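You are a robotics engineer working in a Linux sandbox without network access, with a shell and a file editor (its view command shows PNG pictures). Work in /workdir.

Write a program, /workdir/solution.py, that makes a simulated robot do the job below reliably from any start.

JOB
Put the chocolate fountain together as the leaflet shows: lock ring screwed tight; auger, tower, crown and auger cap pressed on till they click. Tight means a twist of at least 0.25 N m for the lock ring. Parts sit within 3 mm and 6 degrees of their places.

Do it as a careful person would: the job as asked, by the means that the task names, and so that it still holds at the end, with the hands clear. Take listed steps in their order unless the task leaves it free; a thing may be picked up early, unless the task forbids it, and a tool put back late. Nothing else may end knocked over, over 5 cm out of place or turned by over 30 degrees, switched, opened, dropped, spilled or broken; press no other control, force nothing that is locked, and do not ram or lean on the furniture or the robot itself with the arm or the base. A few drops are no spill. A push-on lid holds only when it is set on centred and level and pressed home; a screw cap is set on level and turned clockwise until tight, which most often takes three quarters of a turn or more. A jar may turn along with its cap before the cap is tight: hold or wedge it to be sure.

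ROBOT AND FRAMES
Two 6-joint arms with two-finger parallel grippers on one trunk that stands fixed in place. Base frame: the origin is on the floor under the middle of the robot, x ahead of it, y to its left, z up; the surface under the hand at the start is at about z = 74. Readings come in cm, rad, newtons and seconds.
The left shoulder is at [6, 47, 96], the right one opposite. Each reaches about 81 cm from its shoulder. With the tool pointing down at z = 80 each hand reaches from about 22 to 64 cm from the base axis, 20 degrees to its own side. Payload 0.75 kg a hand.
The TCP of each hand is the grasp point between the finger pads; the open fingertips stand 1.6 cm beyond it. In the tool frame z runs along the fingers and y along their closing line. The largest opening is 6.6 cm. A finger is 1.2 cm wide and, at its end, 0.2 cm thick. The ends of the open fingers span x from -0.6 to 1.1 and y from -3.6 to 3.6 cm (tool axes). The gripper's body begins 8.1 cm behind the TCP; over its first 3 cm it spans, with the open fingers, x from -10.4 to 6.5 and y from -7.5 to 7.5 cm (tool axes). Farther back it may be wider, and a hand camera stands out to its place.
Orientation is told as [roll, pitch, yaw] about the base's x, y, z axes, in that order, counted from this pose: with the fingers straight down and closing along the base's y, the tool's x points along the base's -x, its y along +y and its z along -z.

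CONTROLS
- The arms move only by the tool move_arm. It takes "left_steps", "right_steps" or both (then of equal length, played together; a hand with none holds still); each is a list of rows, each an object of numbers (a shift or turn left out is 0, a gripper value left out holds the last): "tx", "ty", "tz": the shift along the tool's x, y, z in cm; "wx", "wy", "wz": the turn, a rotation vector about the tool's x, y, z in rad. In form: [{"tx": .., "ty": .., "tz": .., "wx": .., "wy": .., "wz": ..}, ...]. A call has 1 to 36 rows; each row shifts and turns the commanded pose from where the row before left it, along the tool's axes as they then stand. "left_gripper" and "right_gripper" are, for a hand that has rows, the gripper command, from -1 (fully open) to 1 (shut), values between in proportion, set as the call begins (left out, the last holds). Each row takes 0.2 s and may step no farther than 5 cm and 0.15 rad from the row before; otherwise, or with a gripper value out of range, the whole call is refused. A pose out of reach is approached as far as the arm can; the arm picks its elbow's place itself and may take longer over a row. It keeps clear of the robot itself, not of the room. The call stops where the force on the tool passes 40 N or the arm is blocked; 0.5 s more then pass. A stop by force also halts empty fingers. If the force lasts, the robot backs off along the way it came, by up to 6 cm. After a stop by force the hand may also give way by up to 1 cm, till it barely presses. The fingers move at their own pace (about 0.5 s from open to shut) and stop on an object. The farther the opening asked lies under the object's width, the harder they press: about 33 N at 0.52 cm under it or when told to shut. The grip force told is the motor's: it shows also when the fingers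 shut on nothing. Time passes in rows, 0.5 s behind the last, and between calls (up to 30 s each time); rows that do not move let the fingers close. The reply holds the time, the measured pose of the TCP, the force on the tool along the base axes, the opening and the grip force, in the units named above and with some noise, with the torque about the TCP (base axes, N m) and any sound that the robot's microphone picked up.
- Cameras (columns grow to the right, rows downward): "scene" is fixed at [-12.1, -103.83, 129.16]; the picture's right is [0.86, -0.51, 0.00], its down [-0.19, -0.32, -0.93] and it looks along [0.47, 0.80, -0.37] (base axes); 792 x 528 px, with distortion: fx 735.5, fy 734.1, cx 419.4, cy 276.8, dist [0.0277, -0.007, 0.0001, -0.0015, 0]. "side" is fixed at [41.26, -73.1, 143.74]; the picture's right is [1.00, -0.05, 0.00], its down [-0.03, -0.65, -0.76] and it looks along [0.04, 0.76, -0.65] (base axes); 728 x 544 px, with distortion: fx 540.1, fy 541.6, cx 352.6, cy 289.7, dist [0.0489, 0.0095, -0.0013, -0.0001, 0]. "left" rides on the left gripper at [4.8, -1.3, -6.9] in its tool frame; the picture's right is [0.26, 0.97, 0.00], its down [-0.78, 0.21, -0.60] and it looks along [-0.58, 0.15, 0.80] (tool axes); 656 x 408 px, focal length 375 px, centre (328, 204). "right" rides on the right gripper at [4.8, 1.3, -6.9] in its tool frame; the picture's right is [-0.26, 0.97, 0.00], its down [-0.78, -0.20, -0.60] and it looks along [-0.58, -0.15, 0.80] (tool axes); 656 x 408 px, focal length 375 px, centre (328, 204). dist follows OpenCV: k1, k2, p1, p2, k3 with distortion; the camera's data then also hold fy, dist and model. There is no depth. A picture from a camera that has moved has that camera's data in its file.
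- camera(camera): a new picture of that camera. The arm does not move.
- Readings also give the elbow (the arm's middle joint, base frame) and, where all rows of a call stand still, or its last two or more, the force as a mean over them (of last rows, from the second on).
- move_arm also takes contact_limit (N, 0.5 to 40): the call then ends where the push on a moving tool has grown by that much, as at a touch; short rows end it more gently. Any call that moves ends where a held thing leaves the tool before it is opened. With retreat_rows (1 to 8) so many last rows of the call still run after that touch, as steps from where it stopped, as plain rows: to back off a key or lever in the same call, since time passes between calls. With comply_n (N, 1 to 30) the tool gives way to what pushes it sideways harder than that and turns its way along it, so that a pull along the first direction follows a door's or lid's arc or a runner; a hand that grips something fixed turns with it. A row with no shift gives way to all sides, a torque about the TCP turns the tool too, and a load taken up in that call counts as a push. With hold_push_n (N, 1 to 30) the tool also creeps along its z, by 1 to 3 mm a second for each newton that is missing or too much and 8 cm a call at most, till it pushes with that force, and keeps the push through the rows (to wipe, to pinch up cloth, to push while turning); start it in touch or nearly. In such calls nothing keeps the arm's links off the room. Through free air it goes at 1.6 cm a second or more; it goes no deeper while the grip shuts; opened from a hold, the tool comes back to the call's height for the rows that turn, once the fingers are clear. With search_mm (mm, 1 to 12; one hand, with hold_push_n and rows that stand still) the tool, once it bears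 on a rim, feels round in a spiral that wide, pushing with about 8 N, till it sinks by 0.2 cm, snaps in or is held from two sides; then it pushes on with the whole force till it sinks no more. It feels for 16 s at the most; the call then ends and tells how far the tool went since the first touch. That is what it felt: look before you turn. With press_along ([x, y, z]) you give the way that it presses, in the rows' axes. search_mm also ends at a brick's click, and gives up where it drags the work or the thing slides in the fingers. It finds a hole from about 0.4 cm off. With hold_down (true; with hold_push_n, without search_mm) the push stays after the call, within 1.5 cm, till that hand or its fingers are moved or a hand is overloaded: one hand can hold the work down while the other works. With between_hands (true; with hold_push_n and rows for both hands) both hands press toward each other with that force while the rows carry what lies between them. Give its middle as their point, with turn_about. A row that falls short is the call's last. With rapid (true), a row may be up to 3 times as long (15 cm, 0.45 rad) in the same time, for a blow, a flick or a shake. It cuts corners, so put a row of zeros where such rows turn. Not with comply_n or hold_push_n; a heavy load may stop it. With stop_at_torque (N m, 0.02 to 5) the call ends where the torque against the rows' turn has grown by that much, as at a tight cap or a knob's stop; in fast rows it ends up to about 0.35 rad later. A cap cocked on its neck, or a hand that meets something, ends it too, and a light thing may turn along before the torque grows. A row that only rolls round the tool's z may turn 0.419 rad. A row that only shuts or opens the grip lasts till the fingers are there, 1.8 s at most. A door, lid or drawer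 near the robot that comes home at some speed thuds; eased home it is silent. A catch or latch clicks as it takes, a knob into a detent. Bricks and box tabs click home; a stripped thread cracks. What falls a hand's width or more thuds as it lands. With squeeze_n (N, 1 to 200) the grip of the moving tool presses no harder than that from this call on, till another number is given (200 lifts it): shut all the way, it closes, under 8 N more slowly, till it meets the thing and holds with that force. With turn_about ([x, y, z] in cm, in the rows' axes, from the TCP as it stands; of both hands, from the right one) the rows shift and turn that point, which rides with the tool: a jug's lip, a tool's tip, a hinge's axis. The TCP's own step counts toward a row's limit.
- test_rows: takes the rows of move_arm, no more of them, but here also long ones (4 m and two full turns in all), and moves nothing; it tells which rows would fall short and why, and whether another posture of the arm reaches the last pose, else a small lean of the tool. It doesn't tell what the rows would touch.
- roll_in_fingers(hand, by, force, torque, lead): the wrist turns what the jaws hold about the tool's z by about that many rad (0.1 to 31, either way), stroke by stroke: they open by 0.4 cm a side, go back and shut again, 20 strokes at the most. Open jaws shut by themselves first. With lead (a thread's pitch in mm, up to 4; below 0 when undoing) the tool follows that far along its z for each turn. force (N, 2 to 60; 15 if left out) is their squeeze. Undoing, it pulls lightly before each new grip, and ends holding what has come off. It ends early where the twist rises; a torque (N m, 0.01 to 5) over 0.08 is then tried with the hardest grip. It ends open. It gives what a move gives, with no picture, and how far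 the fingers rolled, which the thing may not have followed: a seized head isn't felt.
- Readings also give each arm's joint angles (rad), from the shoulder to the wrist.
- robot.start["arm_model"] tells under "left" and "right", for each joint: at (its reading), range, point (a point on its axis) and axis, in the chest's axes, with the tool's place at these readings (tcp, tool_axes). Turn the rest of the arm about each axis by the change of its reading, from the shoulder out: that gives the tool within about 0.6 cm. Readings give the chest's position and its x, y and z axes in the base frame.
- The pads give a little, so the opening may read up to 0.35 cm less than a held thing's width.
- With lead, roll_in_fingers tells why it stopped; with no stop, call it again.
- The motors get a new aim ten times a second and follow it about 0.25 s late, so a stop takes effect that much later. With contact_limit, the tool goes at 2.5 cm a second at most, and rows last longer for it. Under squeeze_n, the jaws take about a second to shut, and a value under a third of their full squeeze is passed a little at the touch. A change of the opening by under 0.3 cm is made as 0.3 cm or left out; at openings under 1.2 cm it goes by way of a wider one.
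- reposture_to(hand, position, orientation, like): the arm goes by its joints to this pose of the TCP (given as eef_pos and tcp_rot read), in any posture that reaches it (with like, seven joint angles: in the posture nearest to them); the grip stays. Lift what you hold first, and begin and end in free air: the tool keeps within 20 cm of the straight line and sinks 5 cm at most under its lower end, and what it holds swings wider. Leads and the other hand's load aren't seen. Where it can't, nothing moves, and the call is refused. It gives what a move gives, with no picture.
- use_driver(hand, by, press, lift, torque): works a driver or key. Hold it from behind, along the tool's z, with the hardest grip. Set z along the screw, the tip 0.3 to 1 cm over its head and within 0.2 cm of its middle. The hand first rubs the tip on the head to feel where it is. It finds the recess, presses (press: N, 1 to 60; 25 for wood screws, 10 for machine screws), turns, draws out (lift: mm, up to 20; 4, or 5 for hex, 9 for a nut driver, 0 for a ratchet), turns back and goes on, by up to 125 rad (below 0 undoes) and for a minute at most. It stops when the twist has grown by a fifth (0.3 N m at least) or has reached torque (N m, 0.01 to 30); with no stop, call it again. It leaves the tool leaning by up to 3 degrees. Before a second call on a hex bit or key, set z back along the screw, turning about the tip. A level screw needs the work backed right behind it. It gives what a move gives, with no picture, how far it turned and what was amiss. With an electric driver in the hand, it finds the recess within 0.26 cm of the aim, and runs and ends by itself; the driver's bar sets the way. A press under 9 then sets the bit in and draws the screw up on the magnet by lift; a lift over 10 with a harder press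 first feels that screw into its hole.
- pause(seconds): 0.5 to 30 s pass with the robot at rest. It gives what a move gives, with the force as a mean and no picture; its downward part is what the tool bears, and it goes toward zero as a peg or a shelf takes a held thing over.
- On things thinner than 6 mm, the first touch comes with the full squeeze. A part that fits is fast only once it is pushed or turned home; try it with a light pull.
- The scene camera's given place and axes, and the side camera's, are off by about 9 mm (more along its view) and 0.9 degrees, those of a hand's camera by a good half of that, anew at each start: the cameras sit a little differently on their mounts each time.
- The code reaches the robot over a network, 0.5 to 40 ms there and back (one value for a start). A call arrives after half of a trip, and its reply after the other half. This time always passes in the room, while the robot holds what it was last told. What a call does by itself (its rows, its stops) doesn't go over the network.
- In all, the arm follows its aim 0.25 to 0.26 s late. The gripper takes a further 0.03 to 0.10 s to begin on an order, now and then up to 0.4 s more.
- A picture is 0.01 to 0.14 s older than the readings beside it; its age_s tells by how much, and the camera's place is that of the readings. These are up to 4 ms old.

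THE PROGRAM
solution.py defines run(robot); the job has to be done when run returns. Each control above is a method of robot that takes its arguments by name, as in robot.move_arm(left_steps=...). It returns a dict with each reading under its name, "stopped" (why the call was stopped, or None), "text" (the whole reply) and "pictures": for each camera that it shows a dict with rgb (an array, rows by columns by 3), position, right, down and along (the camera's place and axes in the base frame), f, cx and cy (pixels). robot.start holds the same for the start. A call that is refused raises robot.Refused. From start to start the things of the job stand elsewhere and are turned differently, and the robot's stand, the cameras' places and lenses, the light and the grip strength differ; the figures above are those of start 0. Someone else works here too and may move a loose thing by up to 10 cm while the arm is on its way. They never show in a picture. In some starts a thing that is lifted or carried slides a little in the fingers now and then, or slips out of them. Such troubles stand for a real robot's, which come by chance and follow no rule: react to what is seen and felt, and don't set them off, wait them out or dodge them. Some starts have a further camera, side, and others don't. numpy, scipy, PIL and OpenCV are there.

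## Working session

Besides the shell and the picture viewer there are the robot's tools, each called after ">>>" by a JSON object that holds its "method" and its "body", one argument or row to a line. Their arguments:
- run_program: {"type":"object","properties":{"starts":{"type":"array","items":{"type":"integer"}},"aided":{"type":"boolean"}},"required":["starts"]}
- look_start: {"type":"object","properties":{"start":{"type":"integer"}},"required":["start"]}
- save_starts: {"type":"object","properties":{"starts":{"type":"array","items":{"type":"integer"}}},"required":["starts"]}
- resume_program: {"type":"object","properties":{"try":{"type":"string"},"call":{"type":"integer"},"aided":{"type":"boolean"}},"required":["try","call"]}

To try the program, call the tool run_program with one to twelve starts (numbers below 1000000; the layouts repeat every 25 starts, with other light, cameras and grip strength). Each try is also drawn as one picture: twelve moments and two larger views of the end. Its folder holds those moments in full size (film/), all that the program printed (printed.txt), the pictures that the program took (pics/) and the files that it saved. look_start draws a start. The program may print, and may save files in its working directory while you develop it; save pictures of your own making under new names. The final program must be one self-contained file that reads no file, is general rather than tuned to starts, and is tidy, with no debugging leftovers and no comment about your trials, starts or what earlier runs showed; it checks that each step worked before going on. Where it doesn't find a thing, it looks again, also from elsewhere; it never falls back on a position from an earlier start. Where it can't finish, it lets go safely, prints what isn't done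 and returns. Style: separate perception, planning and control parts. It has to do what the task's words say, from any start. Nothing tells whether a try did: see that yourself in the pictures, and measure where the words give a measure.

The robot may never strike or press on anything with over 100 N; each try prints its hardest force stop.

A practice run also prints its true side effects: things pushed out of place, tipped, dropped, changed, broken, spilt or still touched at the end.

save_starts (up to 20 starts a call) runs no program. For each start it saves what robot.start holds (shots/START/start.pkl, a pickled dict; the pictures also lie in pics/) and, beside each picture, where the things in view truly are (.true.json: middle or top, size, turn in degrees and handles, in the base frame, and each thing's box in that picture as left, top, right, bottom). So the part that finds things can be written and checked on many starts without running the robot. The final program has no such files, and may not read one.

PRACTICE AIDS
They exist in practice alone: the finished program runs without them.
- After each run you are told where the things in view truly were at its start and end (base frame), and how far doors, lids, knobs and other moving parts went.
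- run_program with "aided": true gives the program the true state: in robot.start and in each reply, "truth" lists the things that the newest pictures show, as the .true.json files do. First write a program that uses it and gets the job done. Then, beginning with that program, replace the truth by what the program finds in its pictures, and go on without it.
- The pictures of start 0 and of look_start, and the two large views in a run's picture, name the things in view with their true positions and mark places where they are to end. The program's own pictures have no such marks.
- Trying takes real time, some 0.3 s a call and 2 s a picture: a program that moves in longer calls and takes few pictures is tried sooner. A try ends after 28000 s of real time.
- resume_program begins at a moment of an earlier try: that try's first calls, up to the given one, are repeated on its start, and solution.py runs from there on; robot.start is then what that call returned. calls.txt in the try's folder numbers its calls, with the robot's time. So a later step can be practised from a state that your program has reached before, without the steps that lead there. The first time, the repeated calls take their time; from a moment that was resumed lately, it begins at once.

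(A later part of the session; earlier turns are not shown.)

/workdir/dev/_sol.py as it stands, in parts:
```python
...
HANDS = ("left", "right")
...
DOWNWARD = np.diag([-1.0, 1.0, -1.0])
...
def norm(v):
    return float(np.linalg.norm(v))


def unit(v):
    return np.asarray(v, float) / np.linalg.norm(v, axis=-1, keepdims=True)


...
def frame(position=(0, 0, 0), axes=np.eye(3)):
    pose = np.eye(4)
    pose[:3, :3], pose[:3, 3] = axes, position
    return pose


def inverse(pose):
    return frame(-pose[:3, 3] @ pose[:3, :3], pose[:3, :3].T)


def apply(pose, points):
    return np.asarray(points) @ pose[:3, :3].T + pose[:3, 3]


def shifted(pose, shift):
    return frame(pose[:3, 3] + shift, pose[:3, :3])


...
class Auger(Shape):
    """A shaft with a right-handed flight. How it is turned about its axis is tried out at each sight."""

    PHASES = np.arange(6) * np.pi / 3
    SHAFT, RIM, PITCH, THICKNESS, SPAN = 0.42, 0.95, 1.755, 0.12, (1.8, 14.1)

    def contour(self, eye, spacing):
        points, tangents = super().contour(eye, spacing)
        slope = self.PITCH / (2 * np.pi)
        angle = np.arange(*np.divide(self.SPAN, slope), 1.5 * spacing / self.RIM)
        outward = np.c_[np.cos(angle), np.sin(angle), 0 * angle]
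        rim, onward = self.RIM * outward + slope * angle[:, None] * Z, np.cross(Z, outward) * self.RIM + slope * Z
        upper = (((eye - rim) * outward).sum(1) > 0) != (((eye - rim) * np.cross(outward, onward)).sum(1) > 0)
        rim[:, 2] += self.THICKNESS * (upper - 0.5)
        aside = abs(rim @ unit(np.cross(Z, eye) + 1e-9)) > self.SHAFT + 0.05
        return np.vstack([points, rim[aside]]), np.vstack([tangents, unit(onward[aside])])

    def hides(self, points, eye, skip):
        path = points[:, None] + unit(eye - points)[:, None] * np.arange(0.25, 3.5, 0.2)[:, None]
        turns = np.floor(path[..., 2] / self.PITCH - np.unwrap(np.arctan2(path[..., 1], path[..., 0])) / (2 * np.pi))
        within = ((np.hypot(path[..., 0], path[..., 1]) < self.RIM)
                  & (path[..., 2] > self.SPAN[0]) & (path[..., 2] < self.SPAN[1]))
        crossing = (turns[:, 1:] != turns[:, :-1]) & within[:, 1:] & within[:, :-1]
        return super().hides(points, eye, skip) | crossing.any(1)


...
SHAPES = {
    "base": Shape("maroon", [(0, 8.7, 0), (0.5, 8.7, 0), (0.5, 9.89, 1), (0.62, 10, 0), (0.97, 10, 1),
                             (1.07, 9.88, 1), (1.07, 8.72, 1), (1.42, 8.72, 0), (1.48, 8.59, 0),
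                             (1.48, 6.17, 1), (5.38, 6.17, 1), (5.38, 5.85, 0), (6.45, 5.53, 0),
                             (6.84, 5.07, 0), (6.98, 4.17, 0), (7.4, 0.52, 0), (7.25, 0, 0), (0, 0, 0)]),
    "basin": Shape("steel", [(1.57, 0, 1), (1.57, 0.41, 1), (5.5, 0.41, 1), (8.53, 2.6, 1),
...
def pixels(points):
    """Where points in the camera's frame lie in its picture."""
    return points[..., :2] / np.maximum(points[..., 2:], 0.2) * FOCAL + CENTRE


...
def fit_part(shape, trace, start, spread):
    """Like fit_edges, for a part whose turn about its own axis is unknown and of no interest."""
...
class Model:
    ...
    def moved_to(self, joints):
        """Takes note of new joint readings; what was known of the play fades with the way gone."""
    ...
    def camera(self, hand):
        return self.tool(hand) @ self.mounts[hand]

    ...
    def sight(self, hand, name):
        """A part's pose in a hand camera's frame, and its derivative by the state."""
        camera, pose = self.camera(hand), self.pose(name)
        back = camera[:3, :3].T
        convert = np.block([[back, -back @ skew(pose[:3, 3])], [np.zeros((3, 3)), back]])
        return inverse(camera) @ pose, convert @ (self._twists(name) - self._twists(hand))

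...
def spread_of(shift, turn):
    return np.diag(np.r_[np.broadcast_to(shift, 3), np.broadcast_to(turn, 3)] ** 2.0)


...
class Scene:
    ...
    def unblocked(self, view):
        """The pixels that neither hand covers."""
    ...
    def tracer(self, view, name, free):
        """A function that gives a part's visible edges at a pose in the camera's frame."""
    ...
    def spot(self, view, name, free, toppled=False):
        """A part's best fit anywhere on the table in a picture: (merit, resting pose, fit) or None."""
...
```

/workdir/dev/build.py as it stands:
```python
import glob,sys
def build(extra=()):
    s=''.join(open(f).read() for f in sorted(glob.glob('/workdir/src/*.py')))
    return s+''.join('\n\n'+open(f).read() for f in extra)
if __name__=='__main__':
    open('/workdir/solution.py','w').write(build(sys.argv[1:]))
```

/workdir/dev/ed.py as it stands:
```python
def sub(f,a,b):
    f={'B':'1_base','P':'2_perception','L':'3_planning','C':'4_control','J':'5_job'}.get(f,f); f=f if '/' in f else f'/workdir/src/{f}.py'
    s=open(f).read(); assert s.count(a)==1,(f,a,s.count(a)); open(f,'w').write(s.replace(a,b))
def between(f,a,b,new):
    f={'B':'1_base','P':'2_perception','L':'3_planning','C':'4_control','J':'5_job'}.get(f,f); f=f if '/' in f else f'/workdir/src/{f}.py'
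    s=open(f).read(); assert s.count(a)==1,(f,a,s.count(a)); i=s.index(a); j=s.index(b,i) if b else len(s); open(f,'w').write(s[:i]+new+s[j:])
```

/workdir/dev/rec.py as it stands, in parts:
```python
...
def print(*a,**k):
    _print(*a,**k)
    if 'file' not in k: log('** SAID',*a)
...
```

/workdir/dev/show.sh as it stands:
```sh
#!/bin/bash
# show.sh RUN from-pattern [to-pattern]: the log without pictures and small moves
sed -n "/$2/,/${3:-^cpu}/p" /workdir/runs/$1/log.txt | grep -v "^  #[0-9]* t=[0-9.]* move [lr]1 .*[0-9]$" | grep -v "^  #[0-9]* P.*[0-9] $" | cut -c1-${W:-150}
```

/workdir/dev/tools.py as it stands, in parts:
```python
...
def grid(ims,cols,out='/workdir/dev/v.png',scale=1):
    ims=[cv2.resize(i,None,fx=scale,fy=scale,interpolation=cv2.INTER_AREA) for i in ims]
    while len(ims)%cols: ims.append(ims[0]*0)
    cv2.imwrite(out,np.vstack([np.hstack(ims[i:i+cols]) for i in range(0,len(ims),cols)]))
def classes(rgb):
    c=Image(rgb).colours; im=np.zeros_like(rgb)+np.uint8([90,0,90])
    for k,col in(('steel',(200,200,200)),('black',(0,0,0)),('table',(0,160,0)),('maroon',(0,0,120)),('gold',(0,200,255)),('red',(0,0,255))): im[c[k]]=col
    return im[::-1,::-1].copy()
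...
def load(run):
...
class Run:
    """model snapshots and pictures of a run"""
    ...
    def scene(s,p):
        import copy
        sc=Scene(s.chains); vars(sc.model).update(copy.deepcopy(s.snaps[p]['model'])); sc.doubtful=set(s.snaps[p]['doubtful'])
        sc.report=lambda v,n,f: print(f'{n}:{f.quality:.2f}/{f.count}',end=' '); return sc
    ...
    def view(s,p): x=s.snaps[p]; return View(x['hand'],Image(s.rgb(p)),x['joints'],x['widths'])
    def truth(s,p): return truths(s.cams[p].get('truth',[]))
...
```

View /workdir/dev/v.png

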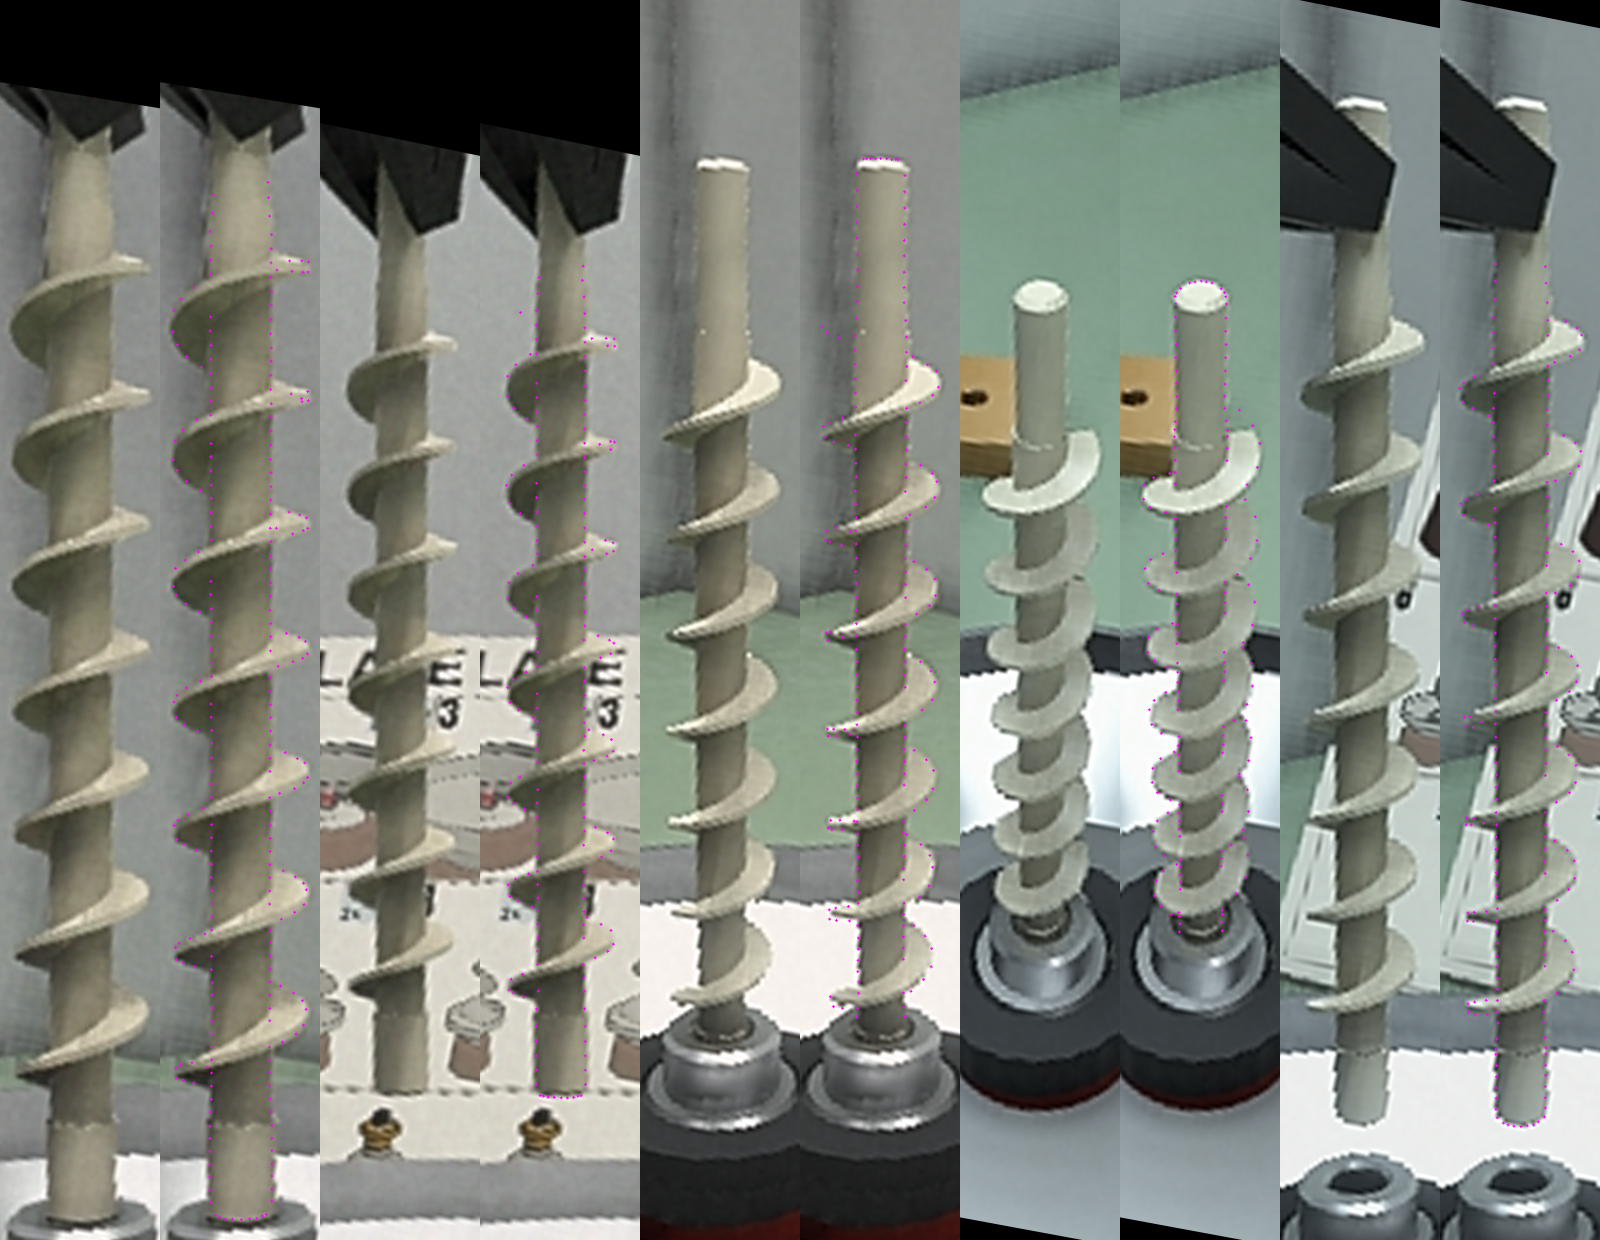

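```bash
cd /workdir/dev; cat > d5.py <<'E'
from tools import *
D=[]
for run,ps in (('024_start1',(97,102,106,110,120)),('024_start5',(95,99,104,117,122,126,142)),('024_start6',(102,106,111,116,125,129,134))):
    R=Run(run)
    for p in ps:
        sc=R.scene(p); sc.report=lambda *a:None; v=R.view(p); m=sc.model; m.moved_to(v.joints); free=sc.unblocked(v); h=v.hand; T=R.truth(p)
        cam=m.camera(h); tr=[t for t in R.cams[p]['truth'] if t['name']=='auger'][0]
        B=fit_part(SHAPES['basin'],sc.tracer(v,'basin',free),m.sight(h,'basin')[0],spread_of(0.3,0.02)).pose
        want=(cam@B)[:3,3]+np.array(tr['centre'])-T['base'][:3,3]-[0,0,6.17]
        pose=m.sight(h,'auger')[0]; pose=shifted(pose,apply(inverse(cam),want)-apply(pose,Z*8.3))
        D.append((sc.tracer(v,'auger',free),pose,cam,want))
def test(**k):
    for a,b in k.items(): setattr(Auger,a,b)
    E=[]
    for t,pose,cam,want in D:
        f=fit_part(SHAPES['auger'],t,pose,spread_of(0.3,0.02)); e=apply(cam@f.pose,Z*8.3)-want; rh=unit((want-cam[:3,3])*[1,1,0])
        E.append((e@rh,e@np.cross(Z,rh),e[2],np.degrees((cam@f.pose)[:3,2]@rh),f.quality))
    E=np.array(E); print(k,E.mean(0).round(3),E.std(0).round(2),flush=True)
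for P in (1.755,1.735,1.725,1.715,1.70): test(PITCH=P,SPAN=(1.8,1.8+7*P))
test(PITCH=1.722,SPAN=(1.8,13.85))
for r in (0.92,0.935,0.965): test(RIM=r)
test(RIM=0.95)
for th in (0.08,0.16): test(THICKNESS=th)
test(THICKNESS=0.12)
for s in ((1.7,13.85),(1.9,13.85),(2.0,13.85),(1.8,13.7),(1.8,13.55)): test(SPAN=s)
E
python d5.py
```

```text
{'PITCH': 1.755, 'SPAN': (1.8, 14.085)} [ 0.35 -0.03 -0.11  0.52  0.84] [0.14 0.06 0.16 0.93 0.05]
{'PITCH': 1.735, 'SPAN': (1.8, 13.945000000000002)} [ 0.22 -0.02 -0.06  0.53  0.85] [0.14 0.06 0.16 1.01 0.05]
{'PITCH': 1.725, 'SPAN': (1.8, 13.875000000000002)} [ 0.13 -0.02 -0.04  0.39  0.85] [0.12 0.06 0.17 0.88 0.06]
{'PITCH': 1.715, 'SPAN': (1.8, 13.805000000000001)} [ 0.03 -0.03 -0.07  0.43  0.85] [0.12 0.06 0.15 0.87 0.05]
{'PITCH': 1.7, 'SPAN': (1.8, 13.700000000000001)} [-0.07 -0.02 -0.04  0.47  0.84] [0.15 0.06 0.12 0.86 0.05]
{'PITCH': 1.722, 'SPAN': (1.8, 13.85)} [ 0.11 -0.03 -0.05  0.5   0.85] [0.16 0.06 0.15 0.95 0.05]
{'RIM': 0.92} [ 0.03 -0.03  0.01  0.16  0.86] [0.14 0.06 0.16 0.94 0.05]
{'RIM': 0.935} [ 0.06 -0.03 -0.04  0.38  0.86] [0.13 0.06 0.08 0.91 0.05]
{'RIM': 0.965} [ 0.13 -0.02 -0.03  0.64  0.83] [0.14 0.06 0.25 1.01 0.05]
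{'RIM': 0.95} [ 0.11 -0.03 -0.05  0.5   0.85] [0.16 0.06 0.15 0.95 0.05]
{'THICKNESS': 0.08} [ 0.07 -0.03 -0.03  0.41  0.86] [0.16 0.06 0.11 0.87 0.05]
{'THICKNESS': 0.16} [ 0.15 -0.02 -0.05  0.72  0.83] [0.14 0.06 0.1  0.84 0.05]
{'THICKNESS': 0.12} [ 0.11 -0.03 -0.05  0.5   0.85] [0.16 0.06 0.15 0.95 0.05]
{'SPAN': (1.7, 13.85)} [ 0.1  -0.03 -0.05  0.43  0.85] [0.16 0.06 0.12 0.98 0.05]
{'SPAN': (1.9, 13.85)} [ 0.1  -0.02 -0.05  0.44  0.85] [0.16 0.06 0.11 0.96 0.05]
{'SPAN': (2.0, 13.85)} [ 0.09 -0.02 -0.12  0.43  0.85] [0.12 0.06 0.17 0.97 0.05]
{'SPAN': (1.8, 13.7)} [ 0.11 -0.02 -0.08  0.49  0.85] [0.12 0.06 0.17 0.9  0.05]
{'SPAN': (1.8, 13.55)} [ 0.09 -0.02 -0.04  0.52  0.85] [0.12 0.06 0.13 0.99 0.05]
```

```bash
cd /workdir/dev; python - <<'E'
from ed import *
sub('B','0.42, 0.95, 1.755, 0.12, (1.8, 14.1)','0.42, 0.93, 1.718, 0.1, (1.85, 13.85)')
E
cat > d6.py <<'E'
from tools import *
import collections
E=collections.defaultdict(list)
for run in ('024_start1','024_start5','024_start6'):
    R=Run(run)
    for p,sn in R.snaps.items():
        par=sn['model']['parents']; h=sn['hand']
        if par.get('basin')!='base' or p%2 and 0: continue
        T=R.truth(p); names=[n for n in par if n!='basin' and (par[n] in ('base',)+HANDS or n=='base') and n in T]
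        if 'basin' not in T: continue
        sc=R.scene(p); sc.report=lambda *a:None; v=R.view(p); m=sc.model; m.moved_to(v.joints); free=sc.unblocked(v); cam=m.camera(h); fits={}
        for n in ['basin']+names:
            pose,sl=m.sight(h,n); t=sc.tracer(v,n,free)
            if len(next(t(pose))[1])<(150 if n=='basin' else 50):
                if n=='basin': break
                continue
            f=fit_part(SHAPES[n],t,pose,spread_of(0.25,0.01))
            if f and f.quality>0.65: fits[n]=f
        if 'basin' not in fits: continue
        for n,f in fits.items():
            if n=='basin': continue
            mid=lambda n,P: apply(P,SHAPES[n].middle)
            want=mid('basin',cam@fits['basin'].pose)+mid(n,T[n])-mid('basin',T['basin']); e=mid(n,cam@f.pose)-want; r=unit(want-cam[:3,3]); lat=unit(np.cross(Z,r))
            E[n,'own' if par[n]==h else 'other' if par[n] in HANDS else 'on'].append((e@r,e@lat,e@np.cross(r,lat),norm(want-cam[:3,3]),f.quality))
for k in sorted(E): x=np.array(E[k]); print(k,len(x),np.median(x,0).round(2),x.std(0).round(2)[:3])
E
timeout 550 python d6.py
```

```text
('auger', 'on') 6 [-0.    0.02 -0.1  27.62  0.92] [0.13 0.08 0.36]
('auger', 'other') 34 [ 0.03  0.05  0.02 22.89  0.85] [0.12 0.04 0.12]
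('base', 'on') 175 [-0.11 -0.    0.01 24.38  0.8 ] [0.18 0.04 0.05]
('large tier', 'on') 2 [-0.05 -0.04  0.13 29.36  0.75] [0.   0.01 0.02]
('large tier', 'other') 11 [ 0.1  -0.02  0.09 28.23  0.83] [0.17 0.04 0.04]
('lock ring', 'on') 104 [-0.03  0.01 -0.   29.58  0.85] [0.11 0.04 0.03]
('lock ring', 'other') 15 [ 0.01  0.01  0.01 22.68  0.91] [0.07 0.06 0.03]
('lock ring', 'own') 39 [-0.04  0.    0.02  9.6   0.9 ] [0.04 0.05 0.04]
('sealing ring', 'on') 32 [-0.13  0.02  0.01 14.23  0.82] [0.08 0.05 0.05]
('sealing ring', 'other') 14 [-0.07  0.03  0.02 22.38  0.8 ] [0.1  0.05 0.03]
('sealing ring', 'own') 24 [-0.1   0.01 -0.    9.68  0.86] [0.13 0.04 0.04]
('tower', 'on') 16 [ 0.03 -0.07  0.02 28.05  0.78] [0.07 0.05 0.04]
('tower', 'other') 12 [ 0.05 -0.03  0.   28.14  0.86] [0.04 0.11 0.05]
```

```bash
cd /workdir/dev; cat > d7.py <<'E'
from tools import *
R=Run('024_start6'); ims=[]
for p in (144,145,146,148,150,151):
    rgb=R.rgb(p); ims+=[rgb[::-1,::-1,::-1].copy(),classes(rgb)]
    print(p,[ (t['centre'],t['yaw'],t['tilt']) for t in R.cams[p].get('truth',[]) if t['name']=='auger'])
grid(ims,4,scale=0.65)
E
python d7.py
```

```text
144 [([43.5, 33.6, 74.9], -107.0, 90)]
145 [([43.5, 33.6, 74.9], -107.0, 90)]
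146 [([43.5, 33.6, 74.9], -107.0, 90)]
148 [([43.5, 33.6, 74.9], -107.0, 90)]
150 [([43.5, 33.6, 74.9], -107.0, 90)]
151 [([43.5, 33.6, 74.9], -107.0, 90)]
```

View /workdir/dev/v.png

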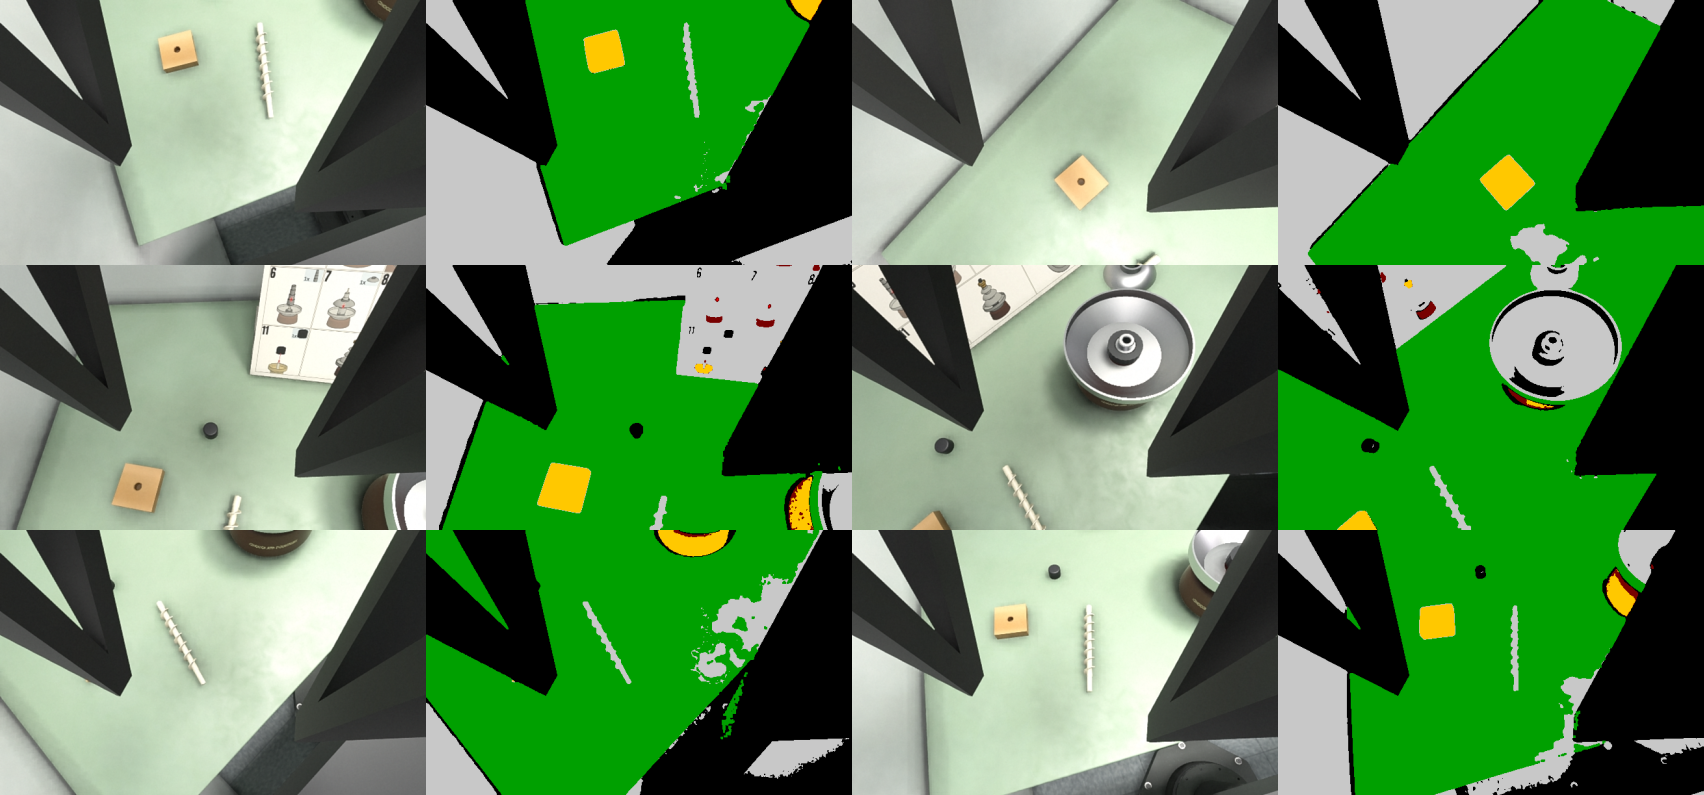

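```bash
cd /workdir/dev; W=200 ./show.sh 024_start8 "== mount lock ring" "FIXED lock" | grep -v "settled\|repo" | cut -c1-175 | sed 's/ (the readings.*//' | tail -62
```

```text
  #199 t=222.7 move l20 (52.23 6.20 83.48) F(-8 8 5) T0.17 w 4.91 33.4
  #200 t=223.9 move l3 (52.24 6.20 83.47) F(13 -6 2) T-0.15 w 4.91 33.5
    > lock ring mid(0.05 -0.19 7.70) foot(0.05 -0.20) lean(-0.4 0.7) TRUE(0.0 0.0 7.7) tilt 0 yaw 139.0 baseyaw 160.0
  #204 t=230.0 move l20 (51.70 5.70 83.76) F(-9 11 -0) T-0.08 w 6.2 0.0
  #206 t=232.4 move l2 (51.73 5.71 83.73) F(6 -2 15) T0.01 w 4.88 33.6
  #207 t=237.3 move l20 (52.14 6.20 83.54) F(-8 7 6) T0.13 w 4.88 33.4
  #208 t=238.5 move l3 (52.15 6.20 83.54) F(3 -1 1) T0.07 w 4.88 33.0
    > lock ring mid(0.08 0.02 7.54) foot(0.09 0.02) lean(-0.1 0.1) TRUE(0.0 0.0 7.6) tilt 0 yaw 0.0 baseyaw 159.0
  #212 t=245.1 move l21 (51.59 5.61 83.55) F(-9 12 1) T-0.10 w 6.18 0.0
  #214 t=247.5 move l2 (51.61 5.62 83.48) F(10 -8 15) T-0.09 w 4.84 33.3
  #215 t=252.1 move l20 (51.88 5.97 83.32) F(-8 6 6) T0.16 w 4.84 33.3
  #216 t=253.2 move l3 (51.89 5.97 83.32) F(-4 2 0) T-0.01 w 4.84 32.8
    > lock ring mid(0.02 -0.13 7.55) foot(0.02 -0.15) lean(-0.4 0.9) TRUE(0.0 0.0 7.5) tilt 0 yaw -139.0 baseyaw 157.0
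  #220 t=259.6 move l20 (51.45 5.32 83.53) F(-9 12 1) T-0.08 w 6.25 0.1
  #224 t=263.5 move l2 (51.42 5.40 83.46) F(-1 6 15) T-0.05 w 4.84 32.7
  #225 t=269.9 move l20 (51.88 5.90 83.32) F(-1 -0 0) T-0.16 w 4.84 33.0 stopped in row 20 (left hand): the torque grew by the amount asked; the commanded pose is now the meas
  #226 t=271.0 move l3 (51.89 5.90 83.32) F(3 -1 -5) T-0.07 w 4.84 33.6
    > lock ring mid(-0.00 -0.00 7.42) foot(-0.00 -0.00) lean(-0.1 -0.0) TRUE(0.0 0.0 7.4) tilt 0 yaw 82.0 baseyaw 157.0
  #230 t=275.6 move l13 (51.93 5.34 85.24) F(-4 5 3) T-0.02 w 6.23 0.0
  #236 t=281.4 move l4 (51.62 5.55 84.50) F(3 -3 9) T-0.10 w 4.8 33.0
  #243 t=286.8 move l3 (51.64 5.58 84.49) F(-2 0 -5) T-0.14 w 4.8 33.3
    WRENCH 0.0
  #244 t=287.8 move l2 (51.67 5.61 84.49) F(4 -3 6) T-0.10 w 4.8 33.9
  #245 t=291.4 move l11 (51.54 5.51 84.38) F(8 -4 3) T-0.72 w 4.8 32.5 stopped in row 11 (left hand): the torque grew by the amount asked; the commanded pose is now the measur
  #246 t=292.5 move l3 (51.52 5.51 84.39) F(4 -2 -4) T-0.62 w 4.8 33.9
  #248 P93 r base:0.71/92 (disturbed) basin:0.84/243 lock ring:0.75/81 (disturbed) 
    > lock ring mid(0.03 -0.25 7.48) foot(0.03 -0.26) lean(-0.4 0.6) TRUE(0.0 0.0 7.4) tilt 0 yaw 3.0 baseyaw 153.0
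  #250 t=296.8 move l12 (51.53 5.29 84.91) F(-6 7 2) T-0.05 w 6.18 0.2
  #256 t=302.5 move l4 (51.30 5.51 84.49) F(0 3 8) T-0.50 w 4.8 32.4
  #261 t=307.1 move l1 (51.67 6.13 84.72) F(-1 0 1) T0.23 w 3.52 33.2 stopped in row 1 (left hand): the held thing left the tool; the commanded pose is now the measured one
  #262 t=308.2 move l3 (51.67 6.13 84.73) F(2 -3 -5) T0.20 w 3.52 32.8
    WRENCH 0.47542717740007545
== let_go lock ring base
  #264 t=310.7 move l5 (49.08 7.07 91.02) F(7 -6 -2) T-0.09 w 6.6 0.0
  #265 P94 l base:0.74/72 basin:0.82/332 lock ring:0.30/119 NOT ['lock ring']
    > lock ring mid(-0.10 0.44 7.16) foot(-0.11 0.45) lean(0.3 -0.6) TRUE(0.0 0.0 7.4) tilt 0 yaw 1.0 baseyaw 153.0
** SAID lock ring: the lock ring is not home
== recover lock ring
== mount lock ring
== take lock ring
  #270 t=316.7 move l3 (50.84 6.56 85.46) F(-7 6 0) T-0.10 w 6.6 0.0
  #272 t=317.8 move l2 (51.34 5.61 83.36) F(-5 4 2) T0.04 w 6.6 0.1
    took left tilt 24 cost 3.5
== screw lock ring
== watch right 0.0
    > lock ring mid(-0.02 -0.04 7.37) foot(-0.02 -0.04) lean(0.1 0.1) TRUE(0.0 0.0 7.4) tilt 0 yaw 1.0 baseyaw 153.0
  #279 t=324.0 move l2 (51.37 5.54 83.54) F(-1 -0 12) T0.69 w 4.84 32.7
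  #280 t=326.7 move l7 (51.48 5.94 83.16) F(-10 5 10) T1.05 w 4.84 32.8
  #281 t=327.8 move l3 (51.47 5.95 83.16) F(12 -7 3) T-0.44 w 4.84 32.5
    > lock ring mid(-0.03 -0.04 7.38) foot(-0.03 -0.03) lean(-0.0 -0.1) TRUE(0.0 0.0 7.4) tilt 0 yaw -25.0 baseyaw 132.0
  #285 t=333.9 move l19 (51.41 6.22 83.24) F(-8 10 1) T-0.11 w 6.23 0.1
  #291 t=339.3 move l2 (51.55 6.10 83.44) F(8 -6 15) T-0.02 w 4.86 32.7
  #292 t=340.1 move l20 (51.34 6.07 83.38) F(-8 9 -0) T-0.38 w 4.88 32.6 stopped in row 2 (left hand): the torque grew by the amount asked; the commanded pose is now the measu
  #293 t=341.2 move l3 (51.33 6.06 83.38) F(-6 7 -4) T-0.18 w 4.86 33.4
    > lock ring mid(-0.01 -0.01 7.36) foot(-0.01 -0.02) lean(0.2 0.4) TRUE(0.0 0.0 7.4) tilt 0 yaw -23.0 baseyaw 133.0
  #302 t=347.9 move l4 (51.43 6.09 83.79) F(2 2 13) T-0.24 w 4.86 33.3
  #305 t=350.5 move l3 (51.41 6.15 83.72) F(1 -2 -5) T0.15 w 4.88 32.7
    WRENCH 0.7114939251351965
== let_go lock ring base
  #307 t=353.1 move l5 (49.63 5.34 91.06) F(-1 3 -2) T0.07 w 6.58 0.0
    > lock ring mid(-0.01 -0.03 7.36) foot(-0.02 -0.04) lean(0.2 0.5) TRUE(0.0 0.0 7.4) tilt 0 yaw -24.0 baseyaw 133.0
** FIXED lock ring (-0.00 -0.04 -0.02 -0.48 0.32 -0.00)  TRUE(0.0 0.0 7.4) tilt 0 yaw -24.0 baseyaw 133.0 t 353.1
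```

```bash
cd /workdir/dev; sed -n '/== mount lock ring/,/FIXED lock/p' ../runs/024_start8/log.txt | grep -E "settled|took|#2(2[5-9]|[3-6][0-9]) t=" | cut -c1-120 | tail -62; python - <<'E'
from tools import *
L=load('024_start8')
for i in (207,225,236,237,238,239,240,241,242,244,245,256,257,258,259,260,261,279,280):
    r=L[i][2]; print(i,np.degrees(np.delete(r['left_joint angles'],2)).round(0),r['left_wrist_torque'])
E
```

```text
    settled True (0.04 0.05 -0.06) (-0.2 0.2) q (50 34 107 -9 15 14)
    took left tilt 24 cost 0.0
    settled True (-0.07 -0.10 -0.05) (-0.1 0.8) q (41 43 64 -1 49 1)
    settled True (0.01 -0.02 -0.19) (0.0 0.0) q (41 44 64 -1 47 1)
    settled True (-0.11 0.05 -0.09) (0.0 0.5) q (42 42 74 -1 34 3)
    took left tilt 30 cost 3.1
    settled True (-0.05 0.01 0.01) (-0.2 -0.1) q (51 63 33 -30 80 84)
    settled True (-0.04 0.03 0.02) (0.0 -0.2) q (50 59 41 -30 74 82)
    settled True (-0.08 0.05 0.03) (0.3 -0.3) q (51 61 38 -30 76 84)
    settled True (0.01 -0.07 0.06) (-0.2 -0.1) q (51 63 34 -30 80 86)
    settled True (0.04 0.03 -0.04) (0.1 -0.4) q (51 60 40 -30 75 84)
    settled True (0.03 0.04 0.02) (0.5 -0.3) q (51 61 37 -30 77 86)
    settled True (-0.11 0.07 0.05) (0.1 0.1) q (52 60 40 -30 75 84)
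  #225 t=269.9 move l20 (51.88 5.90 83.32) F(-1 -0 0) T-0.16 w 4.84 33.0 stopped in row 20 (left hand): the torque grew 
  #226 t=271.0 move l3 (51.89 5.90 83.32) F(3 -1 -5) T-0.07 w 4.84 33.6
  #229 t=272.3 move l1 (52.23 5.74 84.20) F(11 -8 -2) T-0.02 w 6.23 0.1
  #230 t=275.6 move l13 (51.93 5.34 85.24) F(-4 5 3) T-0.02 w 6.23 0.0
  #231 t=276.3 move l1 (51.70 5.62 84.62) F(-6 6 1) T-0.09 w 6.23 0.0
  #232 t=277.1 move l1 (51.67 5.62 84.62) F(-5 7 1) T-0.08 w 6.23 0.1
  #233 t=277.9 move l1 (51.75 5.52 84.62) F(-3 4 2) T-0.02 w 6.23 0.0
  #234 t=278.6 move l1 (51.73 5.63 84.58) F(-6 7 2) T-0.07 w 6.23 0.1
    settled False (-0.37 -0.11 -1.11) (0.1 1.1) q (46 42 72 -19 37 35)
  #235 t=280.0 move l1 (51.61 5.53 84.53) F(-4 5 1) T-0.06 w 4.8 33.3
  #236 t=281.4 move l4 (51.62 5.55 84.50) F(3 -3 9) T-0.10 w 4.8 33.0
  #237 t=282.1 move l1 (51.63 5.55 84.49) F(4 -4 12) T0.07 w 4.8 32.5
  #238 t=282.8 move l1 (51.64 5.56 84.49) F(4 -4 10) T0.06 w 4.8 33.0
  #239 t=283.5 move l1 (51.64 5.56 84.49) F(4 -4 9) T0.09 w 4.8 32.9
  #240 t=284.3 move l1 (51.64 5.57 84.50) F(5 -5 9) T0.10 w 4.8 33.2
  #241 t=285.0 move l1 (51.65 5.58 84.48) F(3 -4 10) T0.08 w 4.8 33.5
  #242 t=285.7 move l1 (51.66 5.58 84.48) F(5 -4 10) T0.08 w 4.8 32.8
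  #243 t=286.8 move l3 (51.64 5.58 84.49) F(-2 0 -5) T-0.14 w 4.8 33.3
  #244 t=287.8 move l2 (51.67 5.61 84.49) F(4 -3 6) T-0.10 w 4.8 33.9
  #245 t=291.4 move l11 (51.54 5.51 84.38) F(8 -4 3) T-0.72 w 4.8 32.5 stopped in row 11 (left hand): the torque grew by
  #246 t=292.5 move l3 (51.52 5.51 84.39) F(4 -2 -4) T-0.62 w 4.8 33.9
  #249 t=293.8 move l1 (51.79 5.37 84.90) F(5 -3 -3) T-0.05 w 6.18 0.0
  #250 t=296.8 move l12 (51.53 5.29 84.91) F(-6 7 2) T-0.05 w 6.18 0.2
  #251 t=297.6 move l1 (51.33 5.64 84.40) F(-6 8 2) T-0.09 w 6.18 0.1
  #252 t=298.3 move l1 (51.42 5.55 84.45) F(-5 7 1) T-0.06 w 6.18 0.0
  #253 t=299.1 move l1 (51.32 5.60 84.45) F(-6 8 1) T-0.08 w 6.18 0.1
  #254 t=299.8 move l1 (51.35 5.54 84.55) F(-4 7 2) T-0.04 w 6.18 0.0
    settled False (-0.31 -0.02 -1.04) (0.4 0.9) q (48 44 69 -26 44 52)
  #255 t=301.2 move l1 (51.35 5.45 84.56) F(-7 9 2) T-0.10 w 4.8 33.1
  #256 t=302.5 move l4 (51.30 5.51 84.49) F(0 3 8) T-0.50 w 4.8 32.4
  #257 t=303.4 move l1 (51.33 5.52 84.46) F(6 -5 11) T0.66 w 4.8 32.7
  #258 t=304.2 move l1 (51.32 5.53 84.47) F(6 -7 10) T0.79 w 4.8 33.6
  #259 t=304.9 move l1 (51.28 5.55 84.48) F(7 -6 10) T0.70 w 4.8 32.8
  #260 t=305.6 move l1 (51.24 5.57 84.47) F(4 -4 11) T0.65 w 4.82 33.1
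  #261 t=307.1 move l1 (51.67 6.13 84.72) F(-1 0 1) T0.23 w 3.52 33.2 stopped in row 1 (left hand): the held thing left 
  #262 t=308.2 move l3 (51.67 6.13 84.73) F(2 -3 -5) T0.20 w 3.52 32.8
  #263 t=309.1 move l1 (51.74 6.00 84.84) F(3 -3 -3) T0.03 w 6.6 0.1
  #264 t=310.7 move l5 (49.08 7.07 91.02) F(7 -6 -2) T-0.09 w 6.6 0.0
  #267 t=313.7 repo r0 (28.04 -39.69 105.86) F(5 3 2) T0.03 w 6.6 0.1
  #268 t=315.4 repo l0 (49.85 8.00 88.47) F(-6 4 1) T0.06 w 6.6 0.1
    settled True (-0.04 0.04 -0.01) (0.1 0.0) q (40 46 66 11 46 -25)
    took left tilt 24 cost 3.5
    settled False (-0.17 -0.02 -0.02) (-0.2 0.4) q (49 59 40 -24 76 80)
    settled False (-0.29 0.22 -0.42) (1.0 0.7) q (50 58 40 -25 75 82)
207 [ 31.  63.  35.  34.  79. -86.] [0.08, 0.34, 0.13]
225 [ 32.  62.  37.  35.  77. -86.] [-0.06, -0.15, -0.16]
236 [ 46.  43.  72. -18.  38.  35.] [0.55, -0.52, -0.1]
237 [ 45.  43.  72. -17.  38.  33.] [0.72, -0.37, 0.07]
238 [ 45.  42.  72. -15.  37.  30.] [0.71, -0.46, 0.06]
239 [ 45.  42.  73. -14.  36.  27.] [0.81, -0.44, 0.09]
240 [ 44.  42.  73. -12.  35.  24.] [0.78, -0.41, 0.1]
241 [ 44.  42.  74. -10.  35.  21.] [0.4, -0.25, 0.08]
242 [44. 42. 74. -8. 35. 18.] [0.43, -0.25, 0.08]
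244 [44. 42. 74. -9. 35. 18.] [0.19, -0.25, -0.1]
245 [ 33.  54.  51.  32.  65. -77.] [0.12, 0.04, -0.72]
256 [ 48.  44.  68. -24.  44.  53.] [-0.04, -0.29, -0.5]
257 [ 48.  44.  68. -23.  44.  52.] [0.45, -0.04, 0.66]
258 [ 47.  44.  69. -23.  43.  50.] [0.56, -0.18, 0.79]
259 [ 47.  43.  70. -22.  41.  48.] [0.4, -0.21, 0.7]
260 [ 47.  43.  71. -20.  41.  45.] [0.29, -0.09, 0.65]
261 [ 46.  42.  72. -19.  40.  41.] [0.29, -0.11, 0.23]
279 [ 40.  46.  65.  10.  46. -25.] [-0.18, -0.28, 0.69]
280 [ 35.  59.  41.  23.  74. -77.] [0.08, -0.24, 1.05]
```

```bash
cd /workdir/dev; for r in 023_start1 023_start2 023_start3 023_start4 024_start1 024_start5 024_start6 024_start7; do echo "-- $r"; sed -n '/== screw lock ring/,/FIXED lock/p' ../runs/$r/log.txt | grep -E "torque grew" -B1 -A14 | grep -E "torque grew|settled|move [lr]1 .*w 6|WRENCH" | awk '/torque grew/{print substr($0,1,100); n=0; next} /settled/{print; next} {if(n++<1) print substr($0,1,80)}' | head -8;  sed -n '/== screw lock ring/,/FIXED lock/p' ../runs/$r/log.txt | grep -o "baseyaw.*" | awk '{printf "%s ",$2}'; echo; done; python - <<'E'
from tools import *
L=load('024_start8')
print(L[225][2]['text'][:700])
E
```

```text
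-- 023_start1
  #208 t=266.7 move l29 (34.77 4.66 83.67) F(5 -5 4) T-0.88 w 4.83 33.2 stopped in row 18 (left hand
  #212 t=269.1 move l1 (34.93 4.44 84.15) F(2 -2 -2) T-0.09 w 6.23 0.0
    settled True (-0.03 -0.02 -0.00) (0.6 0.3) q (59 33 87 -12 52 57)
-29.0 -29.0 -29.0 -29.0 -29.0 -29.0 -29.0 -29.0 -29.0 
-- 023_start2
  #249 t=310.5 move l21 (50.30 5.69 83.31) F(-7 7 -0) T-0.32 w 4.84 32.8 stopped in row 10 (left han
  #253 t=312.9 move l1 (50.59 5.53 84.13) F(8 -7 -1) T-0.06 w 6.23 0.1
    settled False (-0.03 0.08 -0.36) (0.2 0.4) q (48 55 44 -17 73 71)
-72.0 -72.0 -72.0 -72.0 -73.0 -73.0 -73.0 -73.0 -73.0 -75.0 -75.0 -75.0 
-- 023_start3
  #214 t=275.7 move l29 (46.11 9.13 83.40) F(-1 2 1) T-0.54 w 4.88 31.9 stopped in row 18 (left hand
  #218 t=278.1 move l1 (46.25 8.98 83.82) F(2 -2 -3) T-0.10 w 6.16 0.0
    settled True (-0.09 0.10 0.06) (0.6 0.3) q (43 48 58 -0 74 41)
-84.0 -84.0 -84.0 -84.0 -84.0 -84.0 -84.0 -84.0 -84.0 
-- 023_start4
  #242 t=305.5 move l29 (37.87 5.66 83.72) F(-1 3 0) T-0.63 w 4.84 27.0 stopped in row 17 (left hand
  #246 t=308.0 move l1 (38.02 5.36 84.01) F(3 -2 -4) T-0.04 w 6.23 0.1
    settled True (-0.04 0.17 -0.02) (0.5 0.1) q (51 42 69 2 69 41)
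-49.0 -49.0 -49.0 -49.0 -49.0 -49.0 -47.0 -47.0 -47.0 
-- 024_start1
  #213 t=273.6 move l29 (34.77 4.65 83.61) F(5 -4 3) T-0.82 w 4.83 33.2 stopped in row 17 (left hand
  #217 t=276.0 move l1 (34.94 4.40 84.25) F(1 -1 -3) T-0.07 w 6.23 0.0
    settled False (-0.31 0.08 -0.81) (1.2 0.8) q (57 36 78 -4 61 54)
-29.0 -29.0 -29.0 -29.0 -29.0 -29.0 -28.0 -28.0 -28.0 
-- 024_start5
  #212 t=276.5 move l29 (38.26 12.83 83.56) F(1 0 3) T-0.48 w 4.83 33.1 stopped in row 17 (left hand
  #216 t=278.9 move l1 (38.39 12.73 83.76) F(2 -2 -4) T-0.05 w 6.22 0.0
    settled False (-0.08 0.11 -0.33) (0.3 0.3) q (44 33 86 5 63 45)
105.0 105.0 106.0 106.0 106.0 106.0 106.0 106.0 106.0 
-- 024_start6
  #222 t=301.3 move l29 (47.09 6.53 83.26) F(5 -5 3) T-0.56 w 4.82 33.2 stopped in row 26 (left hand
  #226 t=303.8 move l1 (47.29 6.35 83.79) F(4 -2 -2) T-0.04 w 6.22 0.1
    settled False (-0.25 0.09 -0.78) (0.7 0.5) q (46 48 57 -5 67 33)
-137.0 -137.0 -137.0 -137.0 -137.0 -137.0 -137.0 -137.0 -137.0 
-- 024_start7
  #228 t=296.2 move l29 (42.44 5.77 83.05) F(-1 2 2) T-0.38 w 4.8 32.9 stopped in row 17 (left hand)
  #232 t=298.6 move l1 (42.51 5.63 83.56) F(-1 1 -2) T-0.05 w 6.2 0.0
    settled False (-0.08 0.16 -0.92) (0.2 0.5) q (49 49 54 -2 78 40)
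175.0 175.0 175.0 175.0 175.0 175.0 175.0 175.0 175.0 
t: 269.9
left_eef_pos: [51.88, 5.9, 83.32]
left_tcp_rot: [-0.03, -0.595, -1.915]
left_contact_force: [-1.2, -0.2, 0.1]
left_wrist_torque: [-0.06, -0.15, -0.16]
left_width: 4.84
left_finger_force: 33.0
left_joint angles: [0.55, 1.084, 0.0, 0.653, 0.604, 1.347, -1.496]
left_elbow: [31.0, 31.7, 104.82]
right_eef_pos: [53.81, -11.08, 92.03]
right_tcp_rot: [0.023, -0.662, 1.594]
right_contact_force: [-3.6, -1.2, -0.2]
right_wrist_torque: [-0.03, -0.12, 0.04]
right_width: 6.6
right_finger_force: 0.0
right_joint angles: [0.454, 0.742, 0.0, 1.04, 0.665, 1.164, -1.36]
right_elbow: [28.19, -36.19, 114.11]
left joints allow a turn about the tool's z of: [1.571, -4.538]
chest position: [0.01, -0.01, 95.
```

```bash
cd /workdir/dev; cat > d8.py <<'E'
import json,glob,numpy as np,collections,cv2
P=collections.defaultdict(list)
for s in range(15):
    th={}
    for f in glob.glob(f'/workdir/shots/{s}/pics/*.true.json'):
        d=json.load(open(f)); d=d if isinstance(d,list) else d.get('things',d)
        for t in d: th[t['name']]=t
    for n,t in th.items(): P[n].append(t['centre'][:2])
for n,p in P.items():
    p=np.array(p); d=np.minimum(np.hypot(p[:,0]-6,p[:,1]-47),np.hypot(p[:,0]-6,p[:,1]+47))
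    print(f'{n:16}',len(p),'x',p[:,0].min(),p[:,0].max(),'y',p[:,1].min(),p[:,1].max(),'reach',np.sort(d).round()[[0,-3,-2,-1]] if len(d)>2 else d)
E
python d8.py
```

```text
fountain base    15 x 34.7 53.0 y 0.8 13.8 reach [47. 61. 62. 66.]
fountain basin   15 x 35.6 39.7 y 26.0 43.6 reach [30. 38. 38. 39.]
sealing ring     15 x 31.1 71.8 y 0.6 58.2 reach [25. 67. 67. 67.]
large tier       15 x 30.8 37.8 y -19.3 1.6 reach [37. 48. 50. 54.]
medium tier      15 x 49.9 60.1 y -22.0 0.2 reach [51. 64. 67. 68.]
small tier       15 x 31.9 68.7 y -37.3 -25.0 reach [28. 39. 47. 66.]
lock ring        15 x 31.0 72.8 y 3.5 53.0 reach [26. 67. 69. 69.]
auger            15 x 39.4 64.6 y 32.4 45.7 reach [33. 56. 56. 60.]
fountain tower   15 x 36.0 65.4 y -39.4 -20.9 reach [31. 59. 61. 62.]
fountain crown   15 x 34.0 72.3 y -39.0 5.7 reach [35. 65. 69. 71.]
auger cap        15 x 43.7 61.7 y 12.0 51.1 reach [38. 57. 59. 64.]
auger block      14 x 39.4 64.6 y 32.4 45.7 reach [33. 56. 56. 60.]
basket slat      6 x 43.5 43.5 y -48.9 -45.7 reach [38. 38. 38. 38.]
fountain leaflet 3 x 73.9 75.0 y -1.0 20.8 reach [73. 73. 81. 82.]
slat block       1 x 43.5 43.5 y -50.5 -50.5 reach [37.66297917]
```

```bash
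cd /workdir/dev; cat > d9.py <<'E'
from tools import *
for run,ps in (('024_start6',(144,148,150,151,160,166,167)),('024_start5',(110,111,112))):
    R=Run(run)
    for p in ps:
        sc=R.scene(p); sc.report=lambda *a:None; v=R.view(p); m=sc.model; m.moved_to(v.joints); free=sc.unblocked(v); cam=m.camera(v.hand); T=R.truth(p)
        if 'auger' not in T: continue
        sc.doubtful.add('auger'); t=time.time()
        r=sc.spot(v,'auger',free,True)
        if not r: print(p,'none'); continue
        merit,pose,fit=r; w=cam@fit.pose
        flip=lambda P: P@frame(Z*16.6,DOWNWARD)
        tr=sc.tracer(v,'auger',free); qs=[]
        good=fit.pose if w[:3,2]@T['auger'][:3,2]>0 else flip(fit.pose)
        for P in (good,flip(good)):
            f=fit_part(SHAPES['auger'],tr,P,spread_of(0.2,0.02)); qs.append('%.3f/%d shift %.2f'%(f.quality,f.count,(f.pose[:3,3]-P[:3,3])@P[:3,2]))
        print(p,'merit %.2f q %.2f'%(merit,fit.quality),'dot %.2f'%(w[:3,2]@T['auger'][:3,2]),apply(w,Z*8.3)-apply(T['auger'],Z*8.3),qs,'%.1fs'%(time.time()-t))
E
python d9.py
```

```text
144 merit 0.72 q 0.92 dot 0.00 [-0.13 -0.31 -1.01] ['0.917/145 shift -0.03', '0.892/139 shift 0.07'] 0.7s
148 none
150 merit 0.75 q 0.92 dot -0.00 [-0.15 -0.1  -0.44] ['0.859/149 shift 0.03', '0.914/151 shift -0.01'] 0.8s
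151 merit 0.76 q 0.89 dot 0.01 [-0.18 -0.24  0.14] ['0.864/140 shift -0.07', '0.889/144 shift 0.10'] 0.7s
160 none
166 none
167 merit 0.74 q 0.88 dot 0.01 [-0.16 -0.17 -0.13] ['0.876/145 shift -0.01', '0.912/147 shift 0.05'] 0.7s
110 none
111 none
112 none
```

```bash
cd /workdir/dev; cat > d9.py <<'E'
from tools import *
ims=[]
for run,ps in (('024_start6',(144,150,151,167)),('024_start5',(110,111,112))):
    R=Run(run)
    for p in ps:
        sc=R.scene(p); sc.report=lambda *a:None; v=R.view(p); m=sc.model; m.moved_to(v.joints); free=sc.unblocked(v); cam=m.camera(v.hand)
        if p>120: sc.doubtful.add('auger'); P=sc.spot(v,'auger',free,True)[2].pose
        else: P=m.sight(v.hand,'auger')[0]
        flip=lambda P: P@frame(Z*16.6,DOWNWARD)
        tr=sc.tracer(v,'auger',free); qs=[]
        for Q in (P,flip(P)):
            f=fit_part(SHAPES['auger'],tr,Q,spread_of(0.2,0.02)); qs.append('%s %.3f/%d'%((cam@f.pose)[:3,2],f.quality,f.count))
        print(p,qs)
        if p in(150,110):
            S=4; big=cv2.resize(np.ascontiguousarray(R.rgb(p)[...,::-1]),None,fx=S,fy=S,interpolation=cv2.INTER_CUBIC)
            d=pixels(apply(P,[Z*0,Z*16.6])); ang=np.degrees(np.arctan2(*(d[1]-d[0])[::-1])); c=(d.mean(0)+.5)*S
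            M=cv2.getRotationMatrix2D(tuple(c),ang,1); M[:,2]+=[700-c[0],80-c[1]]; ims.append(cv2.warpAffine(big,M,(1400,160)))
grid(ims,1)
E
python d9.py
```

```text
144 ['[-0.96  0.29 -0.04] 0.917/145', '[ 0.96 -0.29  0.04] 0.892/139']
150 ['[-0.96  0.3  -0.01] 0.914/151', '[ 0.96 -0.3   0.01] 0.859/149']
151 ['[ 0.95 -0.3  -0.02] 0.864/140', '[-0.95  0.3   0.03] 0.889/144']
167 ['[ 0.95 -0.3  -0.01] 0.876/145', '[-0.95  0.3   0.02] 0.912/147']
110 ['[1.   0.   0.01] 0.909/88', '[-1.    0.01  0.  ] 0.608/102']
111 ['[ 1.   -0.    0.02] 0.837/129', '[-1.   -0.01 -0.01] 0.612/139']
112 ['[1.   0.   0.01] 0.856/167', '[-1.   -0.01 -0.01] 0.661/186']
```

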